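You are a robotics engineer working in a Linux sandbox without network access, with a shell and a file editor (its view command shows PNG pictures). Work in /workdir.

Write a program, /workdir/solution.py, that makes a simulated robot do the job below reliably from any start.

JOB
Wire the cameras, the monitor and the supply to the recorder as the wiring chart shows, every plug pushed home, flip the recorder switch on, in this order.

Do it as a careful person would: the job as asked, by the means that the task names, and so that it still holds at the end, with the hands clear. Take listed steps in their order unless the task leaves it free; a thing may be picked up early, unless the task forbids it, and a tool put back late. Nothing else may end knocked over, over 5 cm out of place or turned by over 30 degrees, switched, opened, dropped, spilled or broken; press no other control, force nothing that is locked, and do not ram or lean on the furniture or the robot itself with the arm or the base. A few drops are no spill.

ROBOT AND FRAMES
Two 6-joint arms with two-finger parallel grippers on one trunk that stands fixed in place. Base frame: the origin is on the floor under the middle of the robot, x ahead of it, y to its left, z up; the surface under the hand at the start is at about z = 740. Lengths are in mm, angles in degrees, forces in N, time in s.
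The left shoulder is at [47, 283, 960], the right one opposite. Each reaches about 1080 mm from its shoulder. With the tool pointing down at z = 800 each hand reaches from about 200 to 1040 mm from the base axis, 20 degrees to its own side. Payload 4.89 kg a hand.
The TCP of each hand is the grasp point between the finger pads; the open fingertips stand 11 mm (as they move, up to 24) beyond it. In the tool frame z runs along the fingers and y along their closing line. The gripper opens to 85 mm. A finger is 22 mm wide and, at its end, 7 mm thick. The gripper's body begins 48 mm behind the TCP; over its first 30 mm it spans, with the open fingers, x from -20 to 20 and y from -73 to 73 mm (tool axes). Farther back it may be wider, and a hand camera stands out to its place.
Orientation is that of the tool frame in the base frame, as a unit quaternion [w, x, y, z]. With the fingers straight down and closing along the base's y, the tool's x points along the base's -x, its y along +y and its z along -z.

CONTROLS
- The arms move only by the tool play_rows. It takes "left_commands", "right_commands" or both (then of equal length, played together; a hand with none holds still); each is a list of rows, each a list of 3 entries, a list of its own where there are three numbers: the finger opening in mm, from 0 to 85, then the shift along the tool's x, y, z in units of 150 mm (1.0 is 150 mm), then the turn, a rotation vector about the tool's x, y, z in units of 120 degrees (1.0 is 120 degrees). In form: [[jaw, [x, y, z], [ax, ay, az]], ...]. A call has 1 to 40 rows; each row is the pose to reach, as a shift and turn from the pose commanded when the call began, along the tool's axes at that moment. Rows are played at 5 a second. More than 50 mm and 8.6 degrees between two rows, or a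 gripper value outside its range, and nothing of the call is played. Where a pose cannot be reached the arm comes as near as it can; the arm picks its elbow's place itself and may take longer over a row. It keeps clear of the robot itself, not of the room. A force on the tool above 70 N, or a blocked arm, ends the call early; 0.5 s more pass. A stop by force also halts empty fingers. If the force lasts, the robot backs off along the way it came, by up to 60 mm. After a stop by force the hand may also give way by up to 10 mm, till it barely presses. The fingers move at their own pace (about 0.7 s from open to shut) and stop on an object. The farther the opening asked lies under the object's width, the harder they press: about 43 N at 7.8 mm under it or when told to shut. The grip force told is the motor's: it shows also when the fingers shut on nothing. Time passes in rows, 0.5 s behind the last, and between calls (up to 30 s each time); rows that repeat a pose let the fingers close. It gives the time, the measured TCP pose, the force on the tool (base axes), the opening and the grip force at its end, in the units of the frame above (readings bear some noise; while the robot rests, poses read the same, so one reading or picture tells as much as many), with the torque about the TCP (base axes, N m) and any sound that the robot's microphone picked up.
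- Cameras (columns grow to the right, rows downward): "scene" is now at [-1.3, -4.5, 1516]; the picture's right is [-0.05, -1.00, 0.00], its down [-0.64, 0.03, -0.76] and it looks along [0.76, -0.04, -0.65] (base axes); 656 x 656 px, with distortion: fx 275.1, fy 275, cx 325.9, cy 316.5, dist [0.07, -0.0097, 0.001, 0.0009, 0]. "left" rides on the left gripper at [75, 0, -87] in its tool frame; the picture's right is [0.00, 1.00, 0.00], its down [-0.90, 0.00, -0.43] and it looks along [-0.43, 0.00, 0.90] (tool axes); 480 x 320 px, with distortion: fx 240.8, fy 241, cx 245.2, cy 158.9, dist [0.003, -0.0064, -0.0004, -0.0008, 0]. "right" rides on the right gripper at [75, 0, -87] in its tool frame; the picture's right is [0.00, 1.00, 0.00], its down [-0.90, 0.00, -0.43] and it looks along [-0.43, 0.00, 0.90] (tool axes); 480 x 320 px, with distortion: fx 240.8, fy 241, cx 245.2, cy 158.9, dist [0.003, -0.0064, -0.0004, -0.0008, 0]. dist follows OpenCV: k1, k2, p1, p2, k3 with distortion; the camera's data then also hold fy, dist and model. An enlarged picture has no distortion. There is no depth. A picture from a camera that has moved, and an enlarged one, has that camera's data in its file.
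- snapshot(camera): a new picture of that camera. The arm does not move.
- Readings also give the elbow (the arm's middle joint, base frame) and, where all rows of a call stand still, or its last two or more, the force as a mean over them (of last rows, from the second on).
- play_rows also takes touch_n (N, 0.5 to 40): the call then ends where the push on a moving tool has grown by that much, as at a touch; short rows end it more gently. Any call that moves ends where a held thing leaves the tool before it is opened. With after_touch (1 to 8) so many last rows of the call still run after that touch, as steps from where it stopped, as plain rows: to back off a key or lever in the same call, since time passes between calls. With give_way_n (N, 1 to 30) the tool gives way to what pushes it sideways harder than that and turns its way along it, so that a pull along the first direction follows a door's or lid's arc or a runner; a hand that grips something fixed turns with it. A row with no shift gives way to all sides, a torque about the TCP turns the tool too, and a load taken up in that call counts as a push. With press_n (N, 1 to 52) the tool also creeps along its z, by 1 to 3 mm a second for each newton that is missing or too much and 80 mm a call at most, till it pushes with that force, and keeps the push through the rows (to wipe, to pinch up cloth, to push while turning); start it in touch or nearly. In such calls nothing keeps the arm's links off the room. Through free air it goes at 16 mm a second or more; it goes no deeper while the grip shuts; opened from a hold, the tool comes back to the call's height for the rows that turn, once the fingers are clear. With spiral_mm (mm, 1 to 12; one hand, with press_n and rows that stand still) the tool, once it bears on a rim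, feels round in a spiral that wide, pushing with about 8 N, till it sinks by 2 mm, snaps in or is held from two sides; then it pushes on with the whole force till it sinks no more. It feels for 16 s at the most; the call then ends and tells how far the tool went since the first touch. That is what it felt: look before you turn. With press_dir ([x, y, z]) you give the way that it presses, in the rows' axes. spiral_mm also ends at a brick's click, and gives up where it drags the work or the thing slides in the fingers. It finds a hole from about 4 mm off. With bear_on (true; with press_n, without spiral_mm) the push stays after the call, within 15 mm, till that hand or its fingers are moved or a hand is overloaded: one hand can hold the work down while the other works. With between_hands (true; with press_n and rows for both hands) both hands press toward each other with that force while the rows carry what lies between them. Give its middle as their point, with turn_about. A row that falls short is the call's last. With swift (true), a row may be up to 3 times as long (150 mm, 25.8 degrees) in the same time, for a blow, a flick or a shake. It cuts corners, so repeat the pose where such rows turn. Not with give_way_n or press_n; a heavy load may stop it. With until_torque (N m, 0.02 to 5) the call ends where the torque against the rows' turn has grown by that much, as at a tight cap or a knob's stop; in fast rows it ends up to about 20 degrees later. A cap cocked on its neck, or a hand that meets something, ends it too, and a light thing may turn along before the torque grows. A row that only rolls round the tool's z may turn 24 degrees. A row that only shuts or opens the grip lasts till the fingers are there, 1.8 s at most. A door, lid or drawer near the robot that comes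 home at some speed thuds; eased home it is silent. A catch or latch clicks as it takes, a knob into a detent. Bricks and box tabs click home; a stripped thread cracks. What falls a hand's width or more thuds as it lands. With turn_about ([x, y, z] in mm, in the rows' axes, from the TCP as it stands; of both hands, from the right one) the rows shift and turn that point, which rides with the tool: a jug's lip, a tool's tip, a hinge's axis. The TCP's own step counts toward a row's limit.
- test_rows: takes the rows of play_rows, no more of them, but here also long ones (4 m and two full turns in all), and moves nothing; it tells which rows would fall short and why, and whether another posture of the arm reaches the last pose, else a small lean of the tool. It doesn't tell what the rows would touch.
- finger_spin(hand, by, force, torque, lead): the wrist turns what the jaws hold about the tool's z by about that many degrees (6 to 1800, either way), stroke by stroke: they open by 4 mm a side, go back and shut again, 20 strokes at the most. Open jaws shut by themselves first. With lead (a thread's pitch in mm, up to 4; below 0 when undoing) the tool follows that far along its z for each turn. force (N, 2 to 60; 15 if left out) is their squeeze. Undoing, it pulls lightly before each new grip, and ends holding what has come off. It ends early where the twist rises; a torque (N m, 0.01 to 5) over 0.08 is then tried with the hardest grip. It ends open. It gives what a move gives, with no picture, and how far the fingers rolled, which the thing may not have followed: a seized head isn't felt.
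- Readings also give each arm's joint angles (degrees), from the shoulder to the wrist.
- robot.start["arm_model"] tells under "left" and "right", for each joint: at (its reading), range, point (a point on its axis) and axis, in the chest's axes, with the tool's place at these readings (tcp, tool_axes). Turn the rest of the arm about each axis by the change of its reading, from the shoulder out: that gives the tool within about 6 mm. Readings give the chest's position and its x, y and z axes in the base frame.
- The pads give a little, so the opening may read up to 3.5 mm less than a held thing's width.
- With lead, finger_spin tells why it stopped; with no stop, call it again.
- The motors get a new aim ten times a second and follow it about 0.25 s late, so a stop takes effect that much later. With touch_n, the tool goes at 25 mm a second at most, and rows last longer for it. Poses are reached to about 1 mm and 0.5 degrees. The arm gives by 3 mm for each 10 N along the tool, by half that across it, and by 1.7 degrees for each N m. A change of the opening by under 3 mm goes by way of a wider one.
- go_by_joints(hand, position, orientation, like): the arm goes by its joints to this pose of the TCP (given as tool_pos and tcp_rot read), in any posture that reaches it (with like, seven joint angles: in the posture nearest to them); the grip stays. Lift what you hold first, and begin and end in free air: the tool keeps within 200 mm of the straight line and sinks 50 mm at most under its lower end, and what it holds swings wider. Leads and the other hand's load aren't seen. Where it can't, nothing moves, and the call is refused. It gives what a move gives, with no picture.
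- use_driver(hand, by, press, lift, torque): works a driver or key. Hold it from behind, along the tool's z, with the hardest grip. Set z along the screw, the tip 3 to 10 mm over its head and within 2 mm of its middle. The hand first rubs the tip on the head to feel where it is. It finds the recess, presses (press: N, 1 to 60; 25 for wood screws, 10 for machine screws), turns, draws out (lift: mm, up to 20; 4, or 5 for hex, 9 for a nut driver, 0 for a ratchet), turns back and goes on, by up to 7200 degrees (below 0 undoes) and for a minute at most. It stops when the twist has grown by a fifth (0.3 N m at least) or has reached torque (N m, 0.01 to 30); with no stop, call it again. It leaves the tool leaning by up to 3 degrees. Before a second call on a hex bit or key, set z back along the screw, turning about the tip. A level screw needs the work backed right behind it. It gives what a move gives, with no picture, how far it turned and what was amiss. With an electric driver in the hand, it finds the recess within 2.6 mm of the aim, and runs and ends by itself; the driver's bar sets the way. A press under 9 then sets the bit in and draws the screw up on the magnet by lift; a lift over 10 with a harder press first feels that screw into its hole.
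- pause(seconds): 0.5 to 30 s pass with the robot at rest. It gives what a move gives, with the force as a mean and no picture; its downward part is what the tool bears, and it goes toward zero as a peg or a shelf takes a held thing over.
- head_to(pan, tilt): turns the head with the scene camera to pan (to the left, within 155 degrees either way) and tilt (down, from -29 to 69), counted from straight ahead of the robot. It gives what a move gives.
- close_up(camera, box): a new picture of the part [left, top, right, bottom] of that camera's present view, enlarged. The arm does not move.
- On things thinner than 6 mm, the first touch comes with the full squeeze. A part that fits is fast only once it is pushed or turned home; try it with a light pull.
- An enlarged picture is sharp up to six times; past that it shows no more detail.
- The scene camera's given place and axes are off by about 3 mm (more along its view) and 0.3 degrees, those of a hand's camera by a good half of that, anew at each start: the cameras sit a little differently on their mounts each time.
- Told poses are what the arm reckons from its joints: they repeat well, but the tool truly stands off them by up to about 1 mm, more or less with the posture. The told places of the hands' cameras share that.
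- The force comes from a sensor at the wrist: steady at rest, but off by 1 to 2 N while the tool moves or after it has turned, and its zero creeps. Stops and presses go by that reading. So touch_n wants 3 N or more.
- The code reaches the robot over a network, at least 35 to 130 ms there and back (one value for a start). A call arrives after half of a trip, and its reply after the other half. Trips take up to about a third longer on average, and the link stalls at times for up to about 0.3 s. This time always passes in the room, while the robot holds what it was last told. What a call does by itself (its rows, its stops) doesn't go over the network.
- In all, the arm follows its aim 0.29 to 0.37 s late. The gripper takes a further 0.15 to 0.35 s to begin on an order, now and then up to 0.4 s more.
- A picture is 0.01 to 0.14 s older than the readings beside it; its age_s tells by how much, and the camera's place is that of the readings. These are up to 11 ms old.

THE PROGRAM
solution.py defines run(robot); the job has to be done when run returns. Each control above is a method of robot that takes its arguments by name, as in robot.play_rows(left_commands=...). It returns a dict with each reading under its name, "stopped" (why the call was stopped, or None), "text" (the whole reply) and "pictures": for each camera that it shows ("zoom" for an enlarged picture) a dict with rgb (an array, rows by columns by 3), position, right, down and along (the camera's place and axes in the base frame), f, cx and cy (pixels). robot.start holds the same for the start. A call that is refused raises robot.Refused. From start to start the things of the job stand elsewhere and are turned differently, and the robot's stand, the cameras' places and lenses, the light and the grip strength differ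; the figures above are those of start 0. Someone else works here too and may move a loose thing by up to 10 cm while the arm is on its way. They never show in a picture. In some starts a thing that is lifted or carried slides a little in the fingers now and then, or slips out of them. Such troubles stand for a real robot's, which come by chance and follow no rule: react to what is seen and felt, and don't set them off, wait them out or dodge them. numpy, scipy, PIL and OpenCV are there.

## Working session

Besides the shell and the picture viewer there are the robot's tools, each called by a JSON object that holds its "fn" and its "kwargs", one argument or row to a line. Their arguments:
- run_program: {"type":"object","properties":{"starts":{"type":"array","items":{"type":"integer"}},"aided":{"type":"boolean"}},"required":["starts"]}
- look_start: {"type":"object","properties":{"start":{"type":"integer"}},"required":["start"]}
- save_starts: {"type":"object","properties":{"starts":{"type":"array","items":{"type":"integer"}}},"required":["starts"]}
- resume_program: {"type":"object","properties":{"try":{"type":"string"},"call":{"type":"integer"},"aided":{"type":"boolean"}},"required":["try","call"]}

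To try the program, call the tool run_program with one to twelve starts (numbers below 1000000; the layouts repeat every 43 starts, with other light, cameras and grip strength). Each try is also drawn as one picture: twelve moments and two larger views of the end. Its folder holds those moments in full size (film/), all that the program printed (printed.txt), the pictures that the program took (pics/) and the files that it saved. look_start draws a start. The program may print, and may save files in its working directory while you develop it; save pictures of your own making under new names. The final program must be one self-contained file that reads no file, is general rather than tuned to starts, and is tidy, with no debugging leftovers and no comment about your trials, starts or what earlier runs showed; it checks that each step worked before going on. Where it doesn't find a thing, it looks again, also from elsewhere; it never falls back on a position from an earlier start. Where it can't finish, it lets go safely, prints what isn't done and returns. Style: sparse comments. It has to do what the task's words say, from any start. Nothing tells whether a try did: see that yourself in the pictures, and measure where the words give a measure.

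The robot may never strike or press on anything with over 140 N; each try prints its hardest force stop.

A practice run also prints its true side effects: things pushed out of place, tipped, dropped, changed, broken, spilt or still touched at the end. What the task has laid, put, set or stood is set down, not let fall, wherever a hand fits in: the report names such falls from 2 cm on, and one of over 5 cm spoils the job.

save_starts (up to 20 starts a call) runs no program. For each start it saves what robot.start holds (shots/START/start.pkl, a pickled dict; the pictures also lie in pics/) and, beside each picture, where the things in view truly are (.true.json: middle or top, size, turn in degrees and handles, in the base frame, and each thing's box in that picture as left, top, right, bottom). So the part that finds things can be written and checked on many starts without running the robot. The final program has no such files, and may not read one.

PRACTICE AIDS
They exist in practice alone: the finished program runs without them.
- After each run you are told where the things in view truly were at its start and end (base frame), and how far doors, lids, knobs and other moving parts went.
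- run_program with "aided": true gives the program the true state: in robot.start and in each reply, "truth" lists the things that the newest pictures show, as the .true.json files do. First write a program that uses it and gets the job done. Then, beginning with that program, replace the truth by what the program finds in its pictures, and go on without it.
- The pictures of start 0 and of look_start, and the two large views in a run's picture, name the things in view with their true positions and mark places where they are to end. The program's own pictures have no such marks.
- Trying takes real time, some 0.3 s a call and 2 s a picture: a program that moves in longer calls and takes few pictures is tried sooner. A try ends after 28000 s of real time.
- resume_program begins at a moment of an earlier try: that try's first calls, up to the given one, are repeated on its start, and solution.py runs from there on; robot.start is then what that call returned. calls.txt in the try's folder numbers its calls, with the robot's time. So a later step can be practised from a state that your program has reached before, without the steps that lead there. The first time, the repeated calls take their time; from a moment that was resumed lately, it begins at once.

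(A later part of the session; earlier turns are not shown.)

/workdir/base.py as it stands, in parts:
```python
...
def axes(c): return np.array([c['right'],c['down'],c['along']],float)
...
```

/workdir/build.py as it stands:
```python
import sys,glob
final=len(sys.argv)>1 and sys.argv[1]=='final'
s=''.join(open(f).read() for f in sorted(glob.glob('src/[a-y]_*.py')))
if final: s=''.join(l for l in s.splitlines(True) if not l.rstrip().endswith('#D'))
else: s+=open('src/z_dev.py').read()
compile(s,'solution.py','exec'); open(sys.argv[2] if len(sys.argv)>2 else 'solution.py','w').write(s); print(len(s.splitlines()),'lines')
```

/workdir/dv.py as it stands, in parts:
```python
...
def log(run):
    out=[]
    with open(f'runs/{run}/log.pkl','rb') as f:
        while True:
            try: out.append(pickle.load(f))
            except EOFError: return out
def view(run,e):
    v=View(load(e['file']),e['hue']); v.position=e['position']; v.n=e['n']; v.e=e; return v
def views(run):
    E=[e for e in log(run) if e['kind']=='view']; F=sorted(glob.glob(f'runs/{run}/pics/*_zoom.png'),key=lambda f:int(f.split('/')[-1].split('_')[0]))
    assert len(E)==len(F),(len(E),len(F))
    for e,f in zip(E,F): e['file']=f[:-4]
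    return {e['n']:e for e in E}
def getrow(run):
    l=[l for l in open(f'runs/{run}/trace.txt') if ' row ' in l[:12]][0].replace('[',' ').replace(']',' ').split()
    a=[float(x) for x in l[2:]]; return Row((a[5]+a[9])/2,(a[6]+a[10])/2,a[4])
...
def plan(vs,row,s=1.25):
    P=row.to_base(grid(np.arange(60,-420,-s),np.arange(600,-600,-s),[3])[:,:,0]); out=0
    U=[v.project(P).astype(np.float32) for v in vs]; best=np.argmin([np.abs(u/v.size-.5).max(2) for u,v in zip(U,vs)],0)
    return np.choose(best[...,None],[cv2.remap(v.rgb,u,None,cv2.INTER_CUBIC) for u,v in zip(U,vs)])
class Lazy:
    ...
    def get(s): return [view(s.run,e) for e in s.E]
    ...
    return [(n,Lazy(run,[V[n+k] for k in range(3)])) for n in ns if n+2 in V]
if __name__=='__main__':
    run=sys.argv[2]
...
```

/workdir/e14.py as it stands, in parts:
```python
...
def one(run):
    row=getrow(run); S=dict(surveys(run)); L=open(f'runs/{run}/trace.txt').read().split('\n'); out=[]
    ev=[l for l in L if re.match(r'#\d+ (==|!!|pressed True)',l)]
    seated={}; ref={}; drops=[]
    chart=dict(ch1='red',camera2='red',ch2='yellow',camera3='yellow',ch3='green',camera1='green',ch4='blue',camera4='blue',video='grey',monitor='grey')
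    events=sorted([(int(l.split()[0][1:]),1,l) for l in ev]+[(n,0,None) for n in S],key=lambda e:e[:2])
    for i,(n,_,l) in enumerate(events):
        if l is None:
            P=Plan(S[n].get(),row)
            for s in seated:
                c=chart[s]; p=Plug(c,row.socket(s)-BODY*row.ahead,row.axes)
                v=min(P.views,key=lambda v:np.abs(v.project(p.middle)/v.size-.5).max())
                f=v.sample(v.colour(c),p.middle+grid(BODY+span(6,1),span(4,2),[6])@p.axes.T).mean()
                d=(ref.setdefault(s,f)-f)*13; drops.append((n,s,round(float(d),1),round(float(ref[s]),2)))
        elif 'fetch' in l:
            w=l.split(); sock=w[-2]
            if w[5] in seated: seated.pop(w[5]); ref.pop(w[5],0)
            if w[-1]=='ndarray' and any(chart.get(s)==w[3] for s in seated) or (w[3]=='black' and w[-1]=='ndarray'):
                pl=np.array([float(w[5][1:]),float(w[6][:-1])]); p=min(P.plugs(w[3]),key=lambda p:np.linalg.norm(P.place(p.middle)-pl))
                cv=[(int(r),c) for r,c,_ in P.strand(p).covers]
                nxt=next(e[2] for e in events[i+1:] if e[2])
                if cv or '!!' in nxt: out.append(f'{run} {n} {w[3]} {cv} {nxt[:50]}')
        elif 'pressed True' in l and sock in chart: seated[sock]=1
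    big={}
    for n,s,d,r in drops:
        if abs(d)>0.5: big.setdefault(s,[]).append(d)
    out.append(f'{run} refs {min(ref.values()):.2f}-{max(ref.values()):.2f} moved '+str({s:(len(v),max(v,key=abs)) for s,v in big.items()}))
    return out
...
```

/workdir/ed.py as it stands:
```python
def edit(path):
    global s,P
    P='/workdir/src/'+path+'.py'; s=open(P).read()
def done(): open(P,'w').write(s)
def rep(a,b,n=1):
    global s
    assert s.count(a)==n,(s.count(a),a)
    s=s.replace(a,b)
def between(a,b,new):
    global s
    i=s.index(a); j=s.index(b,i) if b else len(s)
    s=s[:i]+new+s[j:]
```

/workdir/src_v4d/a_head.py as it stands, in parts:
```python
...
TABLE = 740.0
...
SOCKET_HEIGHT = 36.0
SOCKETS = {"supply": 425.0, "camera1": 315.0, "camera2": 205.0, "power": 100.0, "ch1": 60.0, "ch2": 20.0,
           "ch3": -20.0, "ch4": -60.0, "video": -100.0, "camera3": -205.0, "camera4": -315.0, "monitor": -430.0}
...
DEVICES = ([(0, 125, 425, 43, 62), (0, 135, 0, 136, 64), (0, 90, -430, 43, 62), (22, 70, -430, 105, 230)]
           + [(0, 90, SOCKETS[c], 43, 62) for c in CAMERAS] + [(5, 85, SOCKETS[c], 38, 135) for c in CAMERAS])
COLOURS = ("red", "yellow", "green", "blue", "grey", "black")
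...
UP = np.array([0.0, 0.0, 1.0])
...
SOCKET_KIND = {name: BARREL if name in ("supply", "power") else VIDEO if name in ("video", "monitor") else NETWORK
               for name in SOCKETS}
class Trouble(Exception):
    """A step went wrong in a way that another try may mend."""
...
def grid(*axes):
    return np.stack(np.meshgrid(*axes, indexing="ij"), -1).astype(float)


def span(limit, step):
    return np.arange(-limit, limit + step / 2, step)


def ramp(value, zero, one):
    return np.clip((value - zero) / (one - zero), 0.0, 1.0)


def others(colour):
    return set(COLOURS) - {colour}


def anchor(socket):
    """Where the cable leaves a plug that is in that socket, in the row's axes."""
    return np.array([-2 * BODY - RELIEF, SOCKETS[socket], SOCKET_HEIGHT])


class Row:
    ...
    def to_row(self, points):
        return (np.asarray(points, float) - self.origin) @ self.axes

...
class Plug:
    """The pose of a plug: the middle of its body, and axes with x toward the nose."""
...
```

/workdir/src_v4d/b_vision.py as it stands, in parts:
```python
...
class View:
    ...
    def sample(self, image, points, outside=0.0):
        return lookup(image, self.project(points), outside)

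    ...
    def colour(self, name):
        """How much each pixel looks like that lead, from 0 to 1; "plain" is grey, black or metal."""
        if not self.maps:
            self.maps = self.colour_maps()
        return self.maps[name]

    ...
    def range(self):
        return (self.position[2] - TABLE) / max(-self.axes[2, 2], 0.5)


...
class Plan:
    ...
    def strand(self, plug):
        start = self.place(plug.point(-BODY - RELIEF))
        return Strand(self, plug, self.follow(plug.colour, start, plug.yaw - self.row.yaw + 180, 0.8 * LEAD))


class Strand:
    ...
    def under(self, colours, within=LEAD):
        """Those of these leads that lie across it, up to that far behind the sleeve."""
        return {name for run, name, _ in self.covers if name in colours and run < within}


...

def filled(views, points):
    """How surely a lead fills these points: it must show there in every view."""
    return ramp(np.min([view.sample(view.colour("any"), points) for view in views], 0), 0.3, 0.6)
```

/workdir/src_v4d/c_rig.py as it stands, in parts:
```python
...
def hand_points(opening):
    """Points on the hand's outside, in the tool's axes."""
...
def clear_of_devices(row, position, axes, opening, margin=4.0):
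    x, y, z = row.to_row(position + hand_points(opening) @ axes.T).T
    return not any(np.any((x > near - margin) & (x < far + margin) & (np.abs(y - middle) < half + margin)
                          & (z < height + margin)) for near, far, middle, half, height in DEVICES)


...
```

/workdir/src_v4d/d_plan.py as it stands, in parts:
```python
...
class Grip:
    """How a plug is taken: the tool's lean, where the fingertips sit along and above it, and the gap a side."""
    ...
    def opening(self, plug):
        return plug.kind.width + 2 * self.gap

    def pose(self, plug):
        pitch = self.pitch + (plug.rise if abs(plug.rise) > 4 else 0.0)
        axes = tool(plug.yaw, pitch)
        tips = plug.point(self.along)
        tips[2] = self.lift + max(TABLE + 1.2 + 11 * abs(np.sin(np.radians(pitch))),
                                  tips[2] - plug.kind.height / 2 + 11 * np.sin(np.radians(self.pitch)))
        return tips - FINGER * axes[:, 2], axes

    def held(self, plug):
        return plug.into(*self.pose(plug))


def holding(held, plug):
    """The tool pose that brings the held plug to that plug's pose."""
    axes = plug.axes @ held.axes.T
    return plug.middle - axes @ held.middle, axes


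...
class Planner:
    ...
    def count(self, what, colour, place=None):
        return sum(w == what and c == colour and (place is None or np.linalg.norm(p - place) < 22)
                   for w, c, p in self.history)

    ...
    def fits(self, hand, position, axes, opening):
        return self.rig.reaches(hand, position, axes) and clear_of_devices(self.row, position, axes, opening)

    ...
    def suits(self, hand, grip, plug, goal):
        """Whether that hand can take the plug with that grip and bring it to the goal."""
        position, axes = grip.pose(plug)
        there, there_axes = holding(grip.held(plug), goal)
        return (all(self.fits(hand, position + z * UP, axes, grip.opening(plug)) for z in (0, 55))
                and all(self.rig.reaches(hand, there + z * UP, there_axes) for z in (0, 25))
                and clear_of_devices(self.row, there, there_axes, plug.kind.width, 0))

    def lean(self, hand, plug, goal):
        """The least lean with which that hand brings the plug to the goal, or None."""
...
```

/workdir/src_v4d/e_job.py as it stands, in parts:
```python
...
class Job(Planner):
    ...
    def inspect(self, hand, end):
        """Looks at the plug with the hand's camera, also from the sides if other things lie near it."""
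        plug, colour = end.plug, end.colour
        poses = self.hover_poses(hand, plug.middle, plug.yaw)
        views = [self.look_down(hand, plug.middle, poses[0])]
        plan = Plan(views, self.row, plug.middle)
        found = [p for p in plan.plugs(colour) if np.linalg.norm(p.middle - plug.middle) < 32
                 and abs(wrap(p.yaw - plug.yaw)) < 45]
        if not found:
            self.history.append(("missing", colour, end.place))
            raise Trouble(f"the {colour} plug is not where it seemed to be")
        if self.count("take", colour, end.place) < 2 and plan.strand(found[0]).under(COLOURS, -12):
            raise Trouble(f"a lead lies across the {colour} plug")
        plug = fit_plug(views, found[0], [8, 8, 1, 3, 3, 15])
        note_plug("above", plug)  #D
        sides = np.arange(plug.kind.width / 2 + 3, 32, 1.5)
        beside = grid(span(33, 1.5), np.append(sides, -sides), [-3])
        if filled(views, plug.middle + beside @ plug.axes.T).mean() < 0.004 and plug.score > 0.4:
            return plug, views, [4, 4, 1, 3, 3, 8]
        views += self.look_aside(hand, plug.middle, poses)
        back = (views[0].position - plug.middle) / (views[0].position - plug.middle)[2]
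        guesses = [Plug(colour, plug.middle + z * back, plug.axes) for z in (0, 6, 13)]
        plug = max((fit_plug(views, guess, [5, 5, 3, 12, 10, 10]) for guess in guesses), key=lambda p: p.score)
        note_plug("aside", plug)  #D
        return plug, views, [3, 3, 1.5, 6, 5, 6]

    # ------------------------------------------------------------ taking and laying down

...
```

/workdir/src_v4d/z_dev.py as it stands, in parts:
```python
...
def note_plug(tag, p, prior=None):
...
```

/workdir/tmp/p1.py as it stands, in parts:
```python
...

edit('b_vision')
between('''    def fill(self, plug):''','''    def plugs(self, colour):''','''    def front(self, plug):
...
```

View /workdir/tmp/m.png

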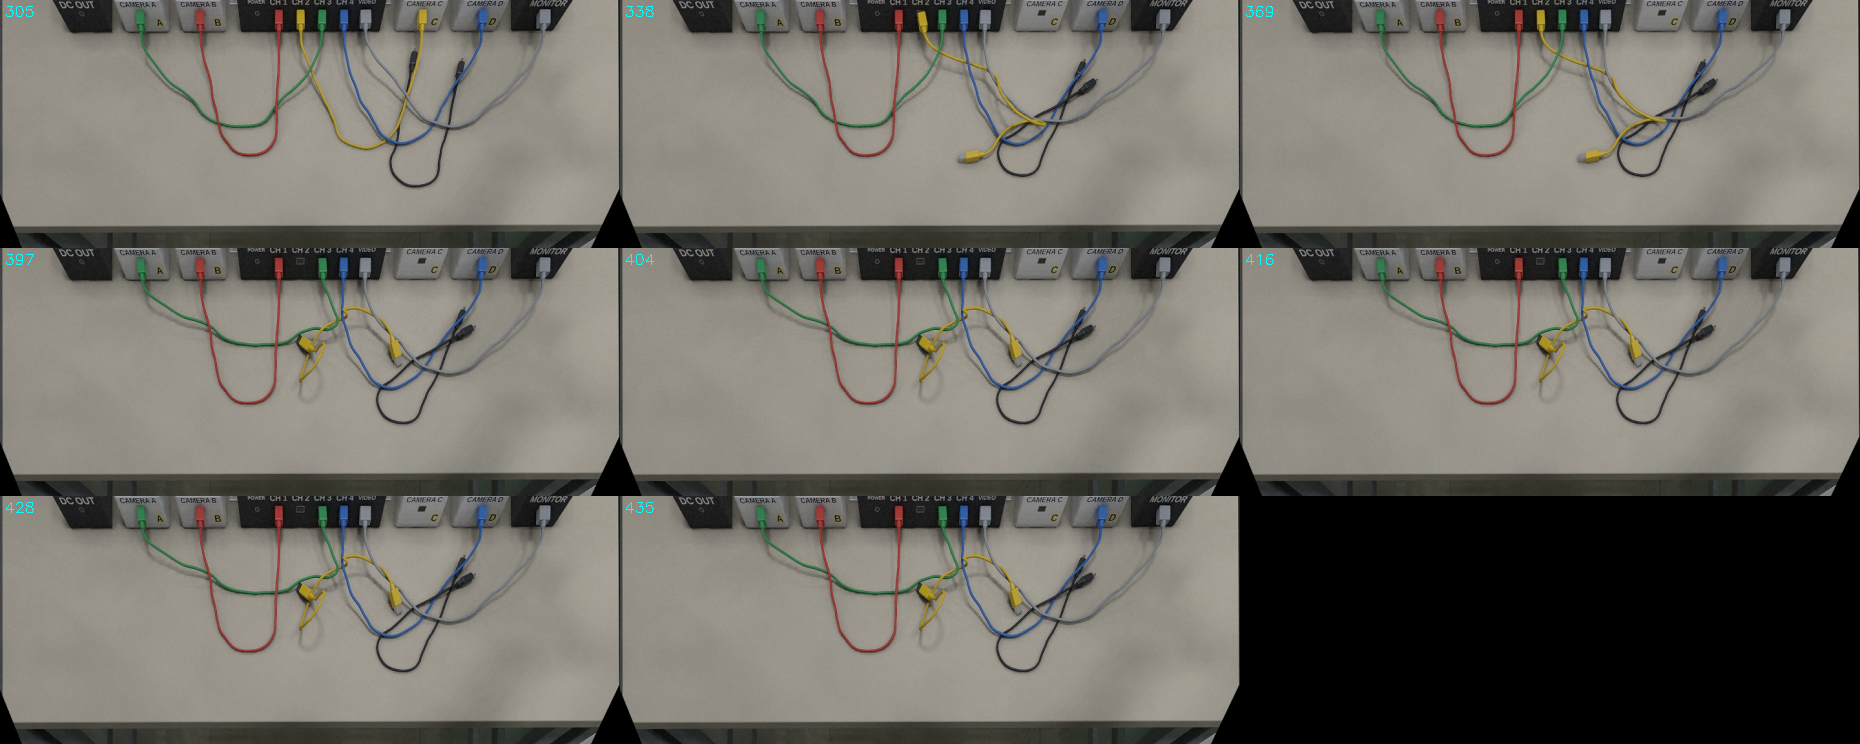

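```bash
cd /workdir && python dv.py v 019_start40 309 311 313 316 320 | tail -1; sed -n 330,338p runs/019_start40/calls.txt | cut -c1-260; ls runs/019_start40/film | head -20 | tr '\n' ' '
```

```text
330 744.8 s play_rows
331 746.3 s play_rows
332 749.7 s play_rows
333 751.9 s play_rows
334 753.3 s play_rows
335 755.5 s play_rows
336 758.6 s play_rows
337 763.9 s play_rows
338 764.0 s close_up
00_0s.png 01_64s.png 02_107s.png 03_201s.png 04_302s.png 05_484s.png 06_670s.png 07_994s.png 08_1166s.png 09_1453s.png 10_1713s.png 11_2045s.png 
```

View /workdir/tmp/m.png

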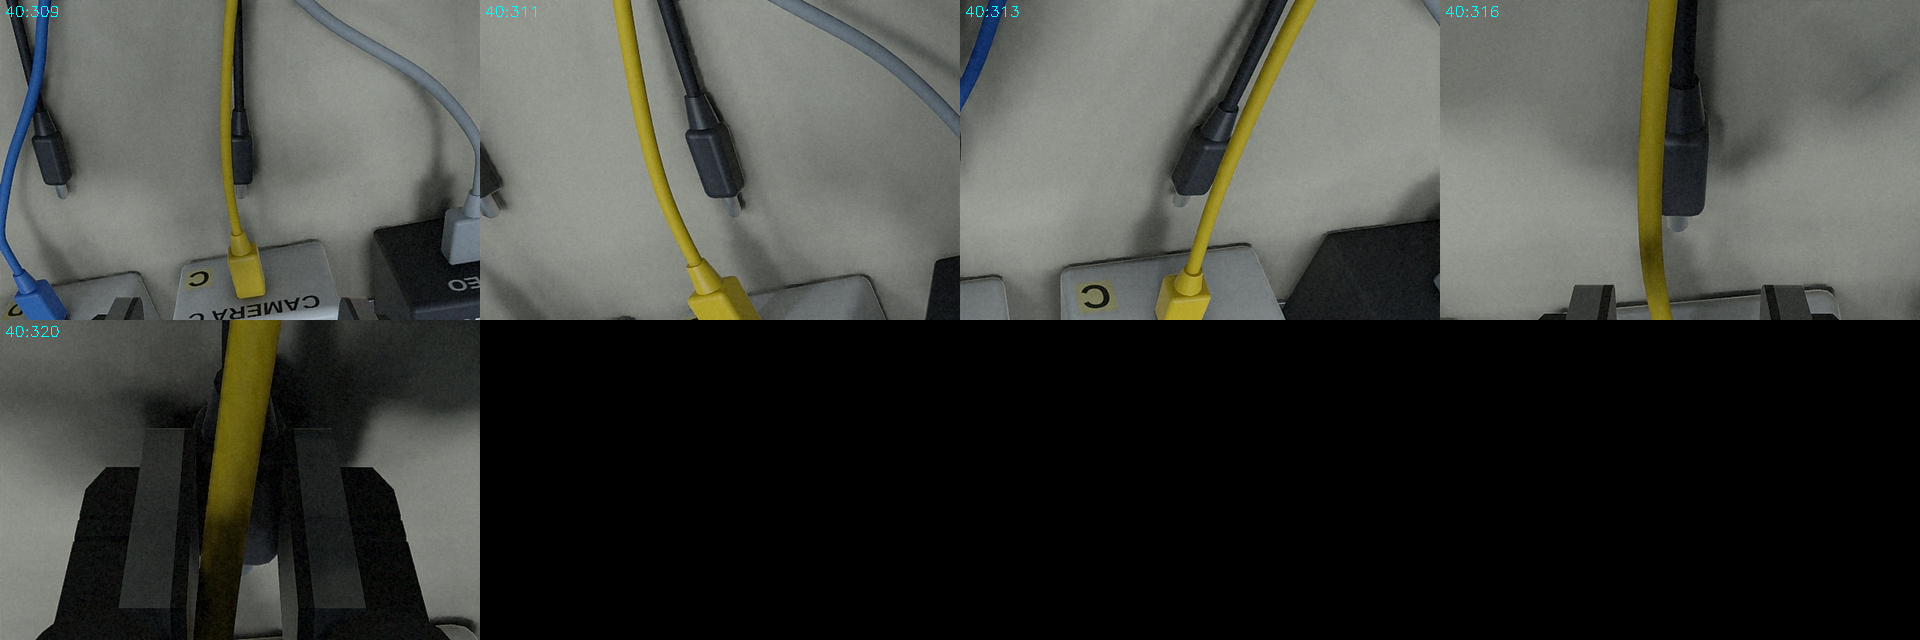

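```bash
cd /workdir && cat > t24.py <<'EOF'
from dv import *
from multiprocessing import Pool
def note(*a): pass
def one(run):
    V=views(run); out=[]
    for e in log(run):
        if e['kind']=='plug' and e['tag']=='closed':
            v=view(run,V[e['n']]); p=Plug(e['colour'],e['middle'],e['axes'])
            pts=p.middle+grid(span(10,2),span(4,1),[p.kind.height/2]).reshape(-1,3)@p.axes.T
            out.append((run,e['n'],p.colour,{c:float(v.sample(v.colour(c),pts).mean()) for c in COLOURS[:5] if c!=p.colour}))
    return out
if __name__=='__main__':
    R=[os.path.basename(r) for r in sorted(glob.glob('runs/01[6789]_*'))]
    with Pool(2) as p: O=sum(p.map(one,R),[])
    print(len(O))
    for cs in (COLOURS[:4],('grey',)):
        f=lambda o:max([o[3].get(c,0) for c in cs])
        for o in sorted(O,key=f)[::-1][:9]: print(o[0],o[1],o[2],max(o[3],key=lambda c:o[3][c]*(c in cs)),round(f(o),2))
        print()
EOF
python t24.py; for s in 45 48; do echo $s; grep -E "==|!!|doubtful \[[a-z]|^#[0-9]+ grip" runs/019_start$s/trace.txt | cut -c1-110 | tail -n +19; done
```

```text
452
019_start40 320 black yellow 0.61
018_start26 452 black green 0.03
017_start28 331 black blue 0.03
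019_start40 821 black green 0.02
016_start14 475 black green 0.01
019_start49 316 black green 0.01
019_start49 351 black green 0.01
017_start22 370 black green 0.01
019_start38 344 black green 0.01

018_start26 414 black grey 0.87
018_start26 383 black grey 0.86
017_start33 453 black grey 0.78
018_start36 585 black grey 0.73
018_start28 420 black grey 0.68
019_start40 853 black grey 0.67
017_start35 389 black grey 0.66
018_start28 388 black grey 0.65
017_start33 396 black grey 0.63

45
#273 == fetch grey right [-302 -470] monitor ndarray
#275 grip [12 -1.5 0 7] met 0 plain 0
#298 == fetch black left [-42.5 -122] supply Hoist
#305 grip [12 -1.5 0 7] met 11.7 plain 11.7
#309 !! something is in the way at the black plug
#314 doubtful [video]
#330 == fetch black left [-77 -206] power Hoist
#332 !! a lead lies across the black plug
#337 == fetch black left [-39.5 -123.5] supply Hoist
#344 grip [18 -6 0 7] met 4 plain 18.2
#348 !! something is in the way at the black plug
#353 doubtful [video]
#369 == fetch black left [-77 -206] power Hoist
#371 !! a lead lies across the black plug
#376 == free black left [-250.2 -120.7] 283
#405 == fetch black left [-288.5 229] power Hoist
#407 grip [6 -1.5 4.3 7] met 0 plain 0
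#437 == fetch black left [-258.5 286] supply ndarray
#439 grip [12 -1.5 0 7] met 0 plain 0
48
#272 grip [12 -1.5 0 7] met 0 plain 0
#304 == fetch grey right [-291.5 -90.5] video ndarray
#306 grip [12 -1.5 0 7] met 0 plain 0
#329 == fetch black left [-47 -227] supply Hoist
#336 grip [12 -1.5 0 7] met 4.6 plain 4.6
#340 !! something is in the way at the black plug
#345 doubtful [camera3]
#361 == fetch black left [-80 -314] power Hoist
#366 grip [30 3 0 4] met 1103.1 plain 1495.9
#366 !! other leads lie too near the black plug
#371 == free black left [-137.2 -299.9] 433
#399 == fetch black left [-293 -170] supply Hoist
#401 grip [12 -6 0 7] met 0 plain 0
#407 !! the grip on the black plug reads 16.8 mm
#412 doubtful [ch3]
#428 == fetch black left [-231.5 226] power Hoist
#430 grip [6 -1.5 4.3 7] met 0 plain 0
#459 == fetch black left [-281 386.5] supply ndarray
#461 grip [12 -1.5 0 7] met 0 plain 0
```

```bash
cd /workdir && cat > t25.py <<'EOF'
from dv import *
from multiprocessing import Pool
import re
def note(*a): pass
exec(open('src/d_plan.py').read())
def one(run):
    V=views(run); L=log(run); T=open(f'runs/{run}/trace.txt').read().splitlines(); row=getrow(run); out=[]
    for e in L:
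        if e['kind']=='plug' and e['tag']=='aside':
            ns=[n for n in V if n<=e['n']][-3:]; vs=[view(run,V[n]) for n in ns]; p=Plug(e['colour'],e['middle'],e['axes'])
            pts=p.middle+grid(span(10.5,1.5),span(p.kind.width/2+1.5,1.5),[0]).reshape(-1,3)@p.axes.T
            col=pts[:,None]+np.arange(p.kind.height/2+1,34,1.5)[:,None]*UP
            over={c:float(ramp(np.min([v.sample(v.colour(c),col) for v in vs],0),.3,.6).max(2-1).reshape(15,-1).max(1).mean()) for c in COLOURS if c!=p.colour}
            i=[k for k,l in enumerate(T) if l.startswith('#%d aside'%e['n'])][0]
            j=next((k for k in range(i,len(T)) if ' survey' in T[k]),len(T)); res=[l[l.index('!!')+3:][:44] for l in T[i:j] if '!!' in l]
            wired=[]
            for k,l in enumerate(T[:i]):
                if ' pressed True' in l: wired.append([x for x in T[:k] if ' socket ' in x[:16]][-1].split()[2])
            g=[l for l in T[i:j] if re.match(r'#\d+ grip ',l)]; gap=99
            if g:
                G=Grip(*map(float,g[0].split('[')[1].split(']')[0].split())); pos,ax=G.pose(p)
                x,y,z=row.to_row(pos+hand_points(G.opening(p))@ax.T).T
                for s in wired:
                    w={'video':10,'monitor':10}.get(s,7)
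                    gap=min(gap,np.max([-36-x,np.abs(y-SOCKETS[s])-w,z-43],0).min())
            out.append((run,e['n'],p.colour,over,round(gap,1),res))
    return out
if __name__=='__main__':
    R=[os.path.basename(r) for r in sorted(glob.glob('runs/01[789]_*'))]
    with Pool(2) as p: O=sum(p.map(one,R),[])
    print(len(O))
    f=lambda o:max(o[3].values())
    for o in sorted(O,key=f)[::-1][:16]: print(o[0],o[1],o[2],max(o[3],key=o[3].get),round(f(o),2),o[5])
    print()
    for o in sorted(O,key=lambda o:o[4])[:14]: print(o[0],o[1],o[2],o[4],o[5])
EOF
python t25.py; for s in 40 45 48; do echo -n "$s: "; grep -E "doubtful \[[a-z]|^#[0-9]+ out " runs/019_start$s/trace.txt | head -n -12 | tr '\n' ';'; echo; done
```

```text
40: #340 doubtful [camera3 ch2 video];#343 out 0 0;#346 out -0.04 100;#358 out 3.3 100;#555 doubtful [ch3];#558 out 1.4 100;
45: #314 doubtful [video];#317 out 0.66 100;#353 doubtful [video];#356 out 2 100;
48: #254 doubtful [ch2];#257 out -0.99 100;#345 doubtful [camera3];#348 out 1.3 100;#412 doubtful [ch3];#415 out -0.90 100;multiprocessing.pool.RemoteTraceback: 
"""
Traceback (most recent call last):
  File "/workdir/t25.py", line 7, in one
    V=views(run); L=log(run); T=open(f'runs/{run}/trace.txt').read().splitlines(); row=getrow(run); out=[]
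                                                                                       ~~~~~~^^^^^
  File "/workdir/dv.py", line 20, in getrow
    l=[l for l in open(f'runs/{run}/trace.txt') if ' row ' in l[:12]][0].replace('[',' ').replace(']',' ').split()
      ~~~~~~~~~~~~~~~~~~~~~~~~~~~~~~~~~~~~~~~~~~~~~~~~~~~~~~~~~~~~~~~^^^
IndexError: list index out of range
"""

The above exception was the direct cause of the following exception:

Traceback (most recent call last):
  File "/workdir/t25.py", line 30, in <module>
    with Pool(2) as p: O=sum(p.map(one,R),[])
                             ~~~~~^^^^^^^
IndexError: list index out of range
```

```bash
cd /workdir && sed -i "s/    R=\[os.path.basename(r) for r in sorted(glob.glob('runs\/01\[789\]_\*'))\]/    R=[os.path.basename(r) for r in sorted(glob.glob('runs\/01[789]_*')) if 'survey' in open(r+'\/trace.txt').read() and re.search(r'^#\\\\d+ row ',open(r+'\/trace.txt').read(),re.M)]/" t25.py && python t25.py 2>&1 | tail -34
```

```text
114
019_start41 293 black yellow 1.0 ['other leads lie too near the black plug']
019_start40 689 black grey 1.0 ['other leads lie too near the black plug']
019_start40 314 black yellow 1.0 ['the black lead was caught or lost on the way']
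017_start31 379 black yellow 1.0 ['other leads lie too near the black plug']
017_start31 355 black yellow 1.0 ['other leads lie too near the black plug']
019_start40 778 black grey 0.93 []
017_start33 324 black yellow 0.87 ['other leads lie too near the black plug']
018_start31 346 black yellow 0.76 ['other leads lie too near the black plug']
018_start31 370 black yellow 0.75 ['other leads lie too near the black plug']
019_start44 342 black yellow 0.47 ['other leads lie too near the black plug']
017_start28 478 black grey 0.38 ['the grip on the black plug reads 13.2 mm']
019_start39 337 black blue 0.33 ['other leads lie too near the black plug']
017_start22 338 black grey 0.23 []
017_start28 496 black grey 0.21 ['the grip on the black plug reads 12.7 mm']
018_start26 307 black yellow 0.2 ['other leads lie too near the black plug']
017_start22 326 black yellow 0.13 ['other leads lie too near the black plug']

019_start44 332 black -6.6 ['other leads lie too near the black plug']
017_start22 326 black -5.7 ['other leads lie too near the black plug']
019_start45 305 black -3.9 ['something is in the way at the black plug']
017_start29 372 black -1.8 []
019_start48 336 black 0.3 ['something is in the way at the black plug']
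019_start45 344 black 1.0 ['something is in the way at the black plug']
018_start23 92 red 12.2 []
019_start40 314 black 13.1 ['the black lead was caught or lost on the way']
019_start46 315 black 14.5 ['other leads lie too near the black plug']
017_start22 338 black 19.9 []
018_start31 346 black 21.8 ['other leads lie too near the black plug']
018_start31 370 black 21.9 ['other leads lie too near the black plug']
019_start44 342 black 24.8 ['other leads lie too near the black plug']
019_start40 689 black 26.8 ['other leads lie too near the black plug']
```

```bash
cd /workdir && grep -E "^#77[0-9]|^#78[0-5]" runs/019_start40/trace.txt | cut -c1-120; python dv.py v 019_start40 773 775 777 780 017_start28 473 475 477 017_start22 337 2>&1 | tail -1
```

```text
#771 survey
#771 doubtful []
#771 loose black [[-246.5 158.5 90 145] [-366.5 -72.5 102 143.2] [-249.5 113.5 -90 116.2] [-290 20.5 -114 114.7]]
#771 moves [[fe l supply H 1] [fe l power H 2.1] [fe l supply H 2.5] [fe r power H 3.4] [fe l power H 3.7]]
#771 == fetch black left [-366.5 -72.5] supply Hoist
#773 above [393.5 -109.3 745.9] [103.8 -0.01 -0.09] 95  
#778 aside [393.4 -109 744.7] [103.5 -0.84 -1.3] 69  
#778 grip [12 -1.5 0 4] met 0 plain 9.1
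#780 near [393.5 -108.8 744.6] [103.1 -1.4 -1.4] 71  
#784 closed [392.8 -108.9 744.6] [103 -1.3 0.00] 16  
```

View /workdir/tmp/m.png

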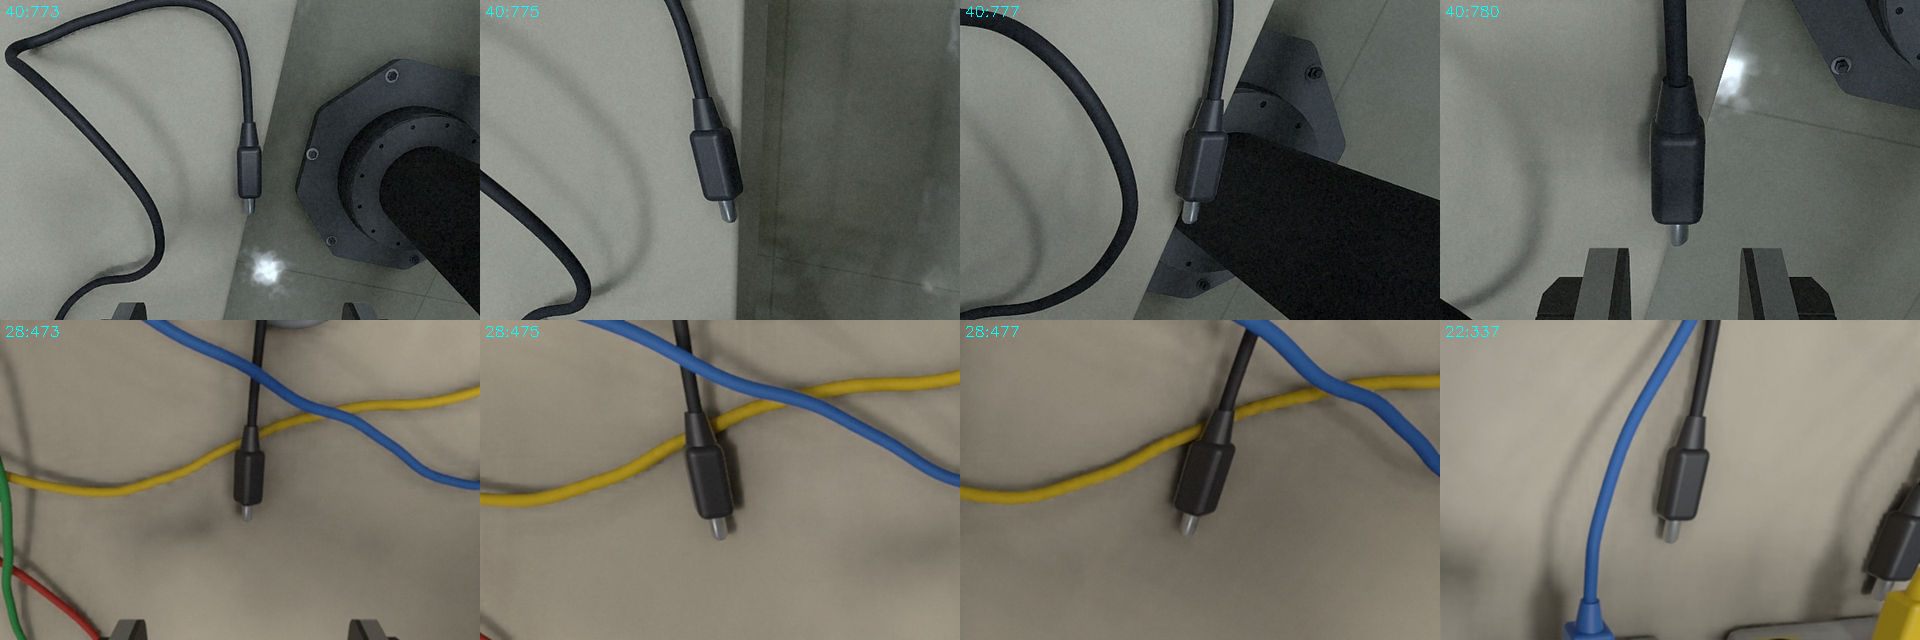

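```bash
cd /workdir && grep -n "clear_of_devices\|filled(" src/*.py | cut -c1-150 && python - <<'EOF'
exec(open('ed.py').read())
edit('b_vision')
rep('''def filled(views, points):
    """How surely a lead fills these points: it must show there in every view."""
    return ramp(np.min([view.sample(view.colour("any"), points) for view in views], 0), 0.3, 0.6)
''','''def filled(views, points, colour="any"):
    """How surely a lead fills these points: it must show there in every view."""
    return ramp(np.min([view.sample(view.colour(colour), points) for view in views], 0), 0.3, 0.6)


def runs_over(views, plug, colour):
    """Whether that lead runs along above the plug, where the fingers would trap it."""
    points = plug.middle + grid(span(10.5, 1.5), span(plug.kind.width / 2 + 1.5, 1.5), [0]) @ plug.axes.T
    columns = points + np.arange(plug.kind.height / 2 + 5, 34, 1.5)[:, None] * UP
    return filled(views, columns, colour).max((1, 2)).mean() > 0.6
''')
done()
edit('c_rig')
done()
edit('d_plan')
done()
EOF
grep -n "def clear_of_devices" -A5 src/*.py
```

```text
src/b_vision.py:457:def filled(views, points):
src/c_rig.py:163:def clear_of_devices(row, position, axes, opening, margin=4.0):
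src/d_plan.py:39:    return 1.5 ** 3 * (filled(views, columns) * np.where(heights > 16, 0.5, 1.0)).sum(1) @ weights
src/d_plan.py:99:        return self.rig.reaches(hand, position, axes) and clear_of_devices(self.row, position, axes, opening)
src/d_plan.py:128:                and clear_of_devices(self.row, there, there_axes, plug.kind.width, 0))
src/e_job.py:162:        if filled(views, plug.middle + beside @ plug.axes.T).mean() < 0.004 and plug.score > 0.4:
src/c_rig.py:163:def clear_of_devices(row, position, axes, opening, margin=4.0):
src/c_rig.py-164-    x, y, z = row.to_row(position + hand_points(opening) @ axes.T).T
src/c_rig.py-165-    return not any(np.any((x > near - margin) & (x < far + margin) & (np.abs(y - middle) < half + margin)
src/c_rig.py-166-                          & (z < height + margin)) for near, far, middle, half, height in DEVICES)
src/c_rig.py-167-
src/c_rig.py-168-
```

```bash
cd /workdir && python - <<'EOF'
exec(open('ed.py').read())
edit('c_rig')
rep("def clear_of_devices(row, position, axes, opening, margin=4.0):\n","def clear_of(boxes, row, position, axes, opening, margin=4.0):\n")
rep("half, height in DEVICES)","half, height in boxes)")
done()
edit('d_plan')
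rep("clear_of_devices(self.row,","clear_of(DEVICES, self.row,",2)
rep("""        there, there_axes = holding(grip.held(plug), goal)
        return (all(self.fits(hand, position + z * UP, axes, grip.opening(plug)) for z in (0, 55))
""","""        there, there_axes = holding(grip.held(plug), goal)
        wired = [(anchor(socket)[0], 0, SOCKETS[socket], SOCKET_KIND[socket].width / 2, SOCKET_HEIGHT + 7)
                 for socket in self.wired]
        return (all(self.fits(hand, position + z * UP, axes, grip.opening(plug)) for z in (0, 55))
                and (plug.middle[2] > TABLE + 25 or clear_of(wired, self.row, position, axes, grip.opening(plug)))
""")
done()
edit('e_job')
rep("""        if self.count("take", colour, end.place) < 2 and plan.strand(found[0]).under(COLOURS, -12):
""","""        wary = self.count("take", colour, end.place) < 2
        if wary and plan.strand(found[0]).under(COLOURS, -12):
""")
rep("""        note_plug("aside", plug)  #D
""","""        note_plug("aside", plug)  #D
        if any(runs_over(views, plug, other) for other in others(colour) if wary or other not in ("grey", "black")):
            raise Trouble(f"a lead runs over the {colour} plug")
""")
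done()
EOF
cat > t26.py <<'EOF'
from dv import *
from multiprocessing import Pool
import re
def note(*a): pass
def one(run):
    V=views(run); L=log(run); T=open(f'runs/{run}/trace.txt').read().splitlines(); out=[]
    for e in L:
        if e['kind']=='plug' and e['tag']=='aside':
            ns=[n for n in V if n<=e['n']][-3:]; vs=[view(run,V[n]) for n in ns]; p=Plug(e['colour'],e['middle'],e['axes'])
            over=[c for c in others(p.colour) if runs_over(vs,p,c)]
            i=[k for k,l in enumerate(T) if l.startswith('#%d aside'%e['n'])][0]
            j=next((k for k in range(i,len(T)) if ' survey' in T[k]),len(T)); res=[l[l.index('!!')+3:][:44] for l in T[i:j] if '!!' in l]
            if over: out.append((run,e['n'],p.colour,over,res))
    return out
if __name__=='__main__':
    R=[os.path.basename(r) for r in sorted(glob.glob('runs/01[6789]_*'))]
    with Pool(2) as p:
        for o in sum(p.map(one,R),[]): print(*o)
EOF
python t26.py; cat t4.py | head -30; python t4.py 019_45:298 019_48:329 019_40:307 2>&1 | cut -c1-200 | tail -12
```

```text
017_start31 355 black ['yellow'] ['other leads lie too near the black plug']
017_start31 379 black ['yellow'] ['other leads lie too near the black plug']
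018_start31 346 black ['yellow'] ['other leads lie too near the black plug']
018_start31 370 black ['yellow'] ['other leads lie too near the black plug']
019_start40 314 black ['yellow'] ['the black lead was caught or lost on the way']
019_start40 689 black ['grey'] ['other leads lie too near the black plug']
019_start40 778 black ['grey'] []
019_start41 293 black ['yellow'] ['other leads lie too near the black plug']
# planner dry run on logged surveys:  python t4.py run_start:n[:colour] ...
exec(open("dv.py").read().split("if __name__")[0])
import time,re
exec(open('solution.py').read())
QUIET=('loose',)
say=lambda l:None if any(q in l for q in QUIET) else print('  ',l[3:190]); put=lambda x:None
class R: start=pickle.load(open('shots/0/start.pkl','rb'))
Spy(R)
chart = {"red": ("ch1", "camera2"), "yellow": ("ch2", "camera3"), "green": ("ch3", "camera1"), "blue": ("ch4", "camera4"),"grey": ("video", "monitor"), "black": ("power", "supply")}
OLD=dict(zip('ABCD',CAMERAS)); OWNER={s:c for c in chart for s in chart[c]}
def state(run,n):
    w={};cur=None;nxt=None
    for l in open(f'runs/{run}/trace.txt'):
        if l[0]!='#': continue
        a=l.split(); k=int(a[0][1:])
        if k>n:
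            if a[1]=='==': nxt=a[3]; break
            continue
        if a[1]=='socket': cur=OLD.get(a[2],a[2])
        if a[1]=='pressed' and a[2]=='True': w[cur]=OWNER[cur]
    return w,nxt
it=[];cache={}
def setup(run,n):
    if run not in cache:
        row=getrow(run); S=surveys(run); sh=find_sockets(S[0][1].get()[1],row,['power',*CHANNELS,'video'],12)[0] if run<'012' else 0
        cache[run]=row,S,sh
    row,S,sh=cache[run]; n,vs=S[n] if n<=0 else min(S,key=lambda s:abs(s[0]-n)); vs=vs.get()
    for v in vs: v.position=v.position-sh
    j=Job(R); j.row=row; j.plan=Plan(vs,row); j.wired,nxt=state(run,n+2); j.bends=dict.fromkeys(COLOURS,0)
    return j,vs,n,nxt
--- 019_start45 296 black
   moves [[fe l supply H 2.5] [fe l power H 3.5] [fe l power H 4] [fe r None H 4.4] [fe r power H 4.9]]
   -> hoist left [-123, -197, 645, -48, 57, -302, 106, 526, 77, 42, -230, 425, 175, 77, 22]
--- 019_start48 327 black
   moves [[fe l supply H 3] [fe l power H 3.4] [fe l power H 4.5] [fe r None H 4.9] [fe l supply H 5.1]]
   -> hoist left [-125, -248, 645, -51, 57, -290, 196, 526, 75, 42, -230, 425, 265, 75, 22]
--- 019_start40 305 yellow
   moves [[fe r ch2 H 4.7] [fe r camera3 H 4.8] [fe l camera3 H 5] [fe r None H 6.7] [fe l None H 6.9]]
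   -> hoist right [-108, -73, 636, 42, 48, -260, -313, 526, 85, 48, -230, 20, 168, 85, 28]
```

```bash
cd /workdir && python build.py && python t4.py 019_45:298 019_48:329 019_44:325 017_29:365 2>&1 | cut -c1-200 | tail -12; python build.py final tmp/final.py && python lint.py tmp/final.py
```

```text
1887 lines
--- 019_start45 296 black
   moves [[fe l power H 3.5] [fe l supply H 5.1] [fe l None H 5.5] [fe r None H 7.1] [fe r power H 7.6]]
   -> hoist left [-120, -193, 645, -42, 57, -258, 343, 526, -83, 42, -230, 100, 258, -83, 22]
--- 019_start48 327 black
   moves [[fe l power H 3.4] [fe l supply H 5.1] [fe l None H 5.4] [fe r None H 6.4] [fe r power H 6.9]]
   -> hoist left [-111, -260, 636, -48, 60, -259, 353, 526, -84, 60, -230, 100, 248, -84, 40]
--- 019_start44 323 black
   moves [[fr l  H 4.7] [fr l  H 4.9] [fr r  H 5] [fr r  H 5.2] [fr r  H 5.8]]
   -> hoist left [-129, -248, 622, -44, 67, -266, 263, 497, -91, 42, -270, -120, 91, -91, 22]
--- 017_start29 363 black
   moves [[fe l power H 2.6] [fe l supply H 4.3] [fe l None H 4.6] [fe r None H 6.2] [fe r power H 6.7]]
   -> hoist left [-110, -262, 636, -47, 42, -266, 333, 526, -82, 42, -230, 100, 267, -82, 22]
1813 lines
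```

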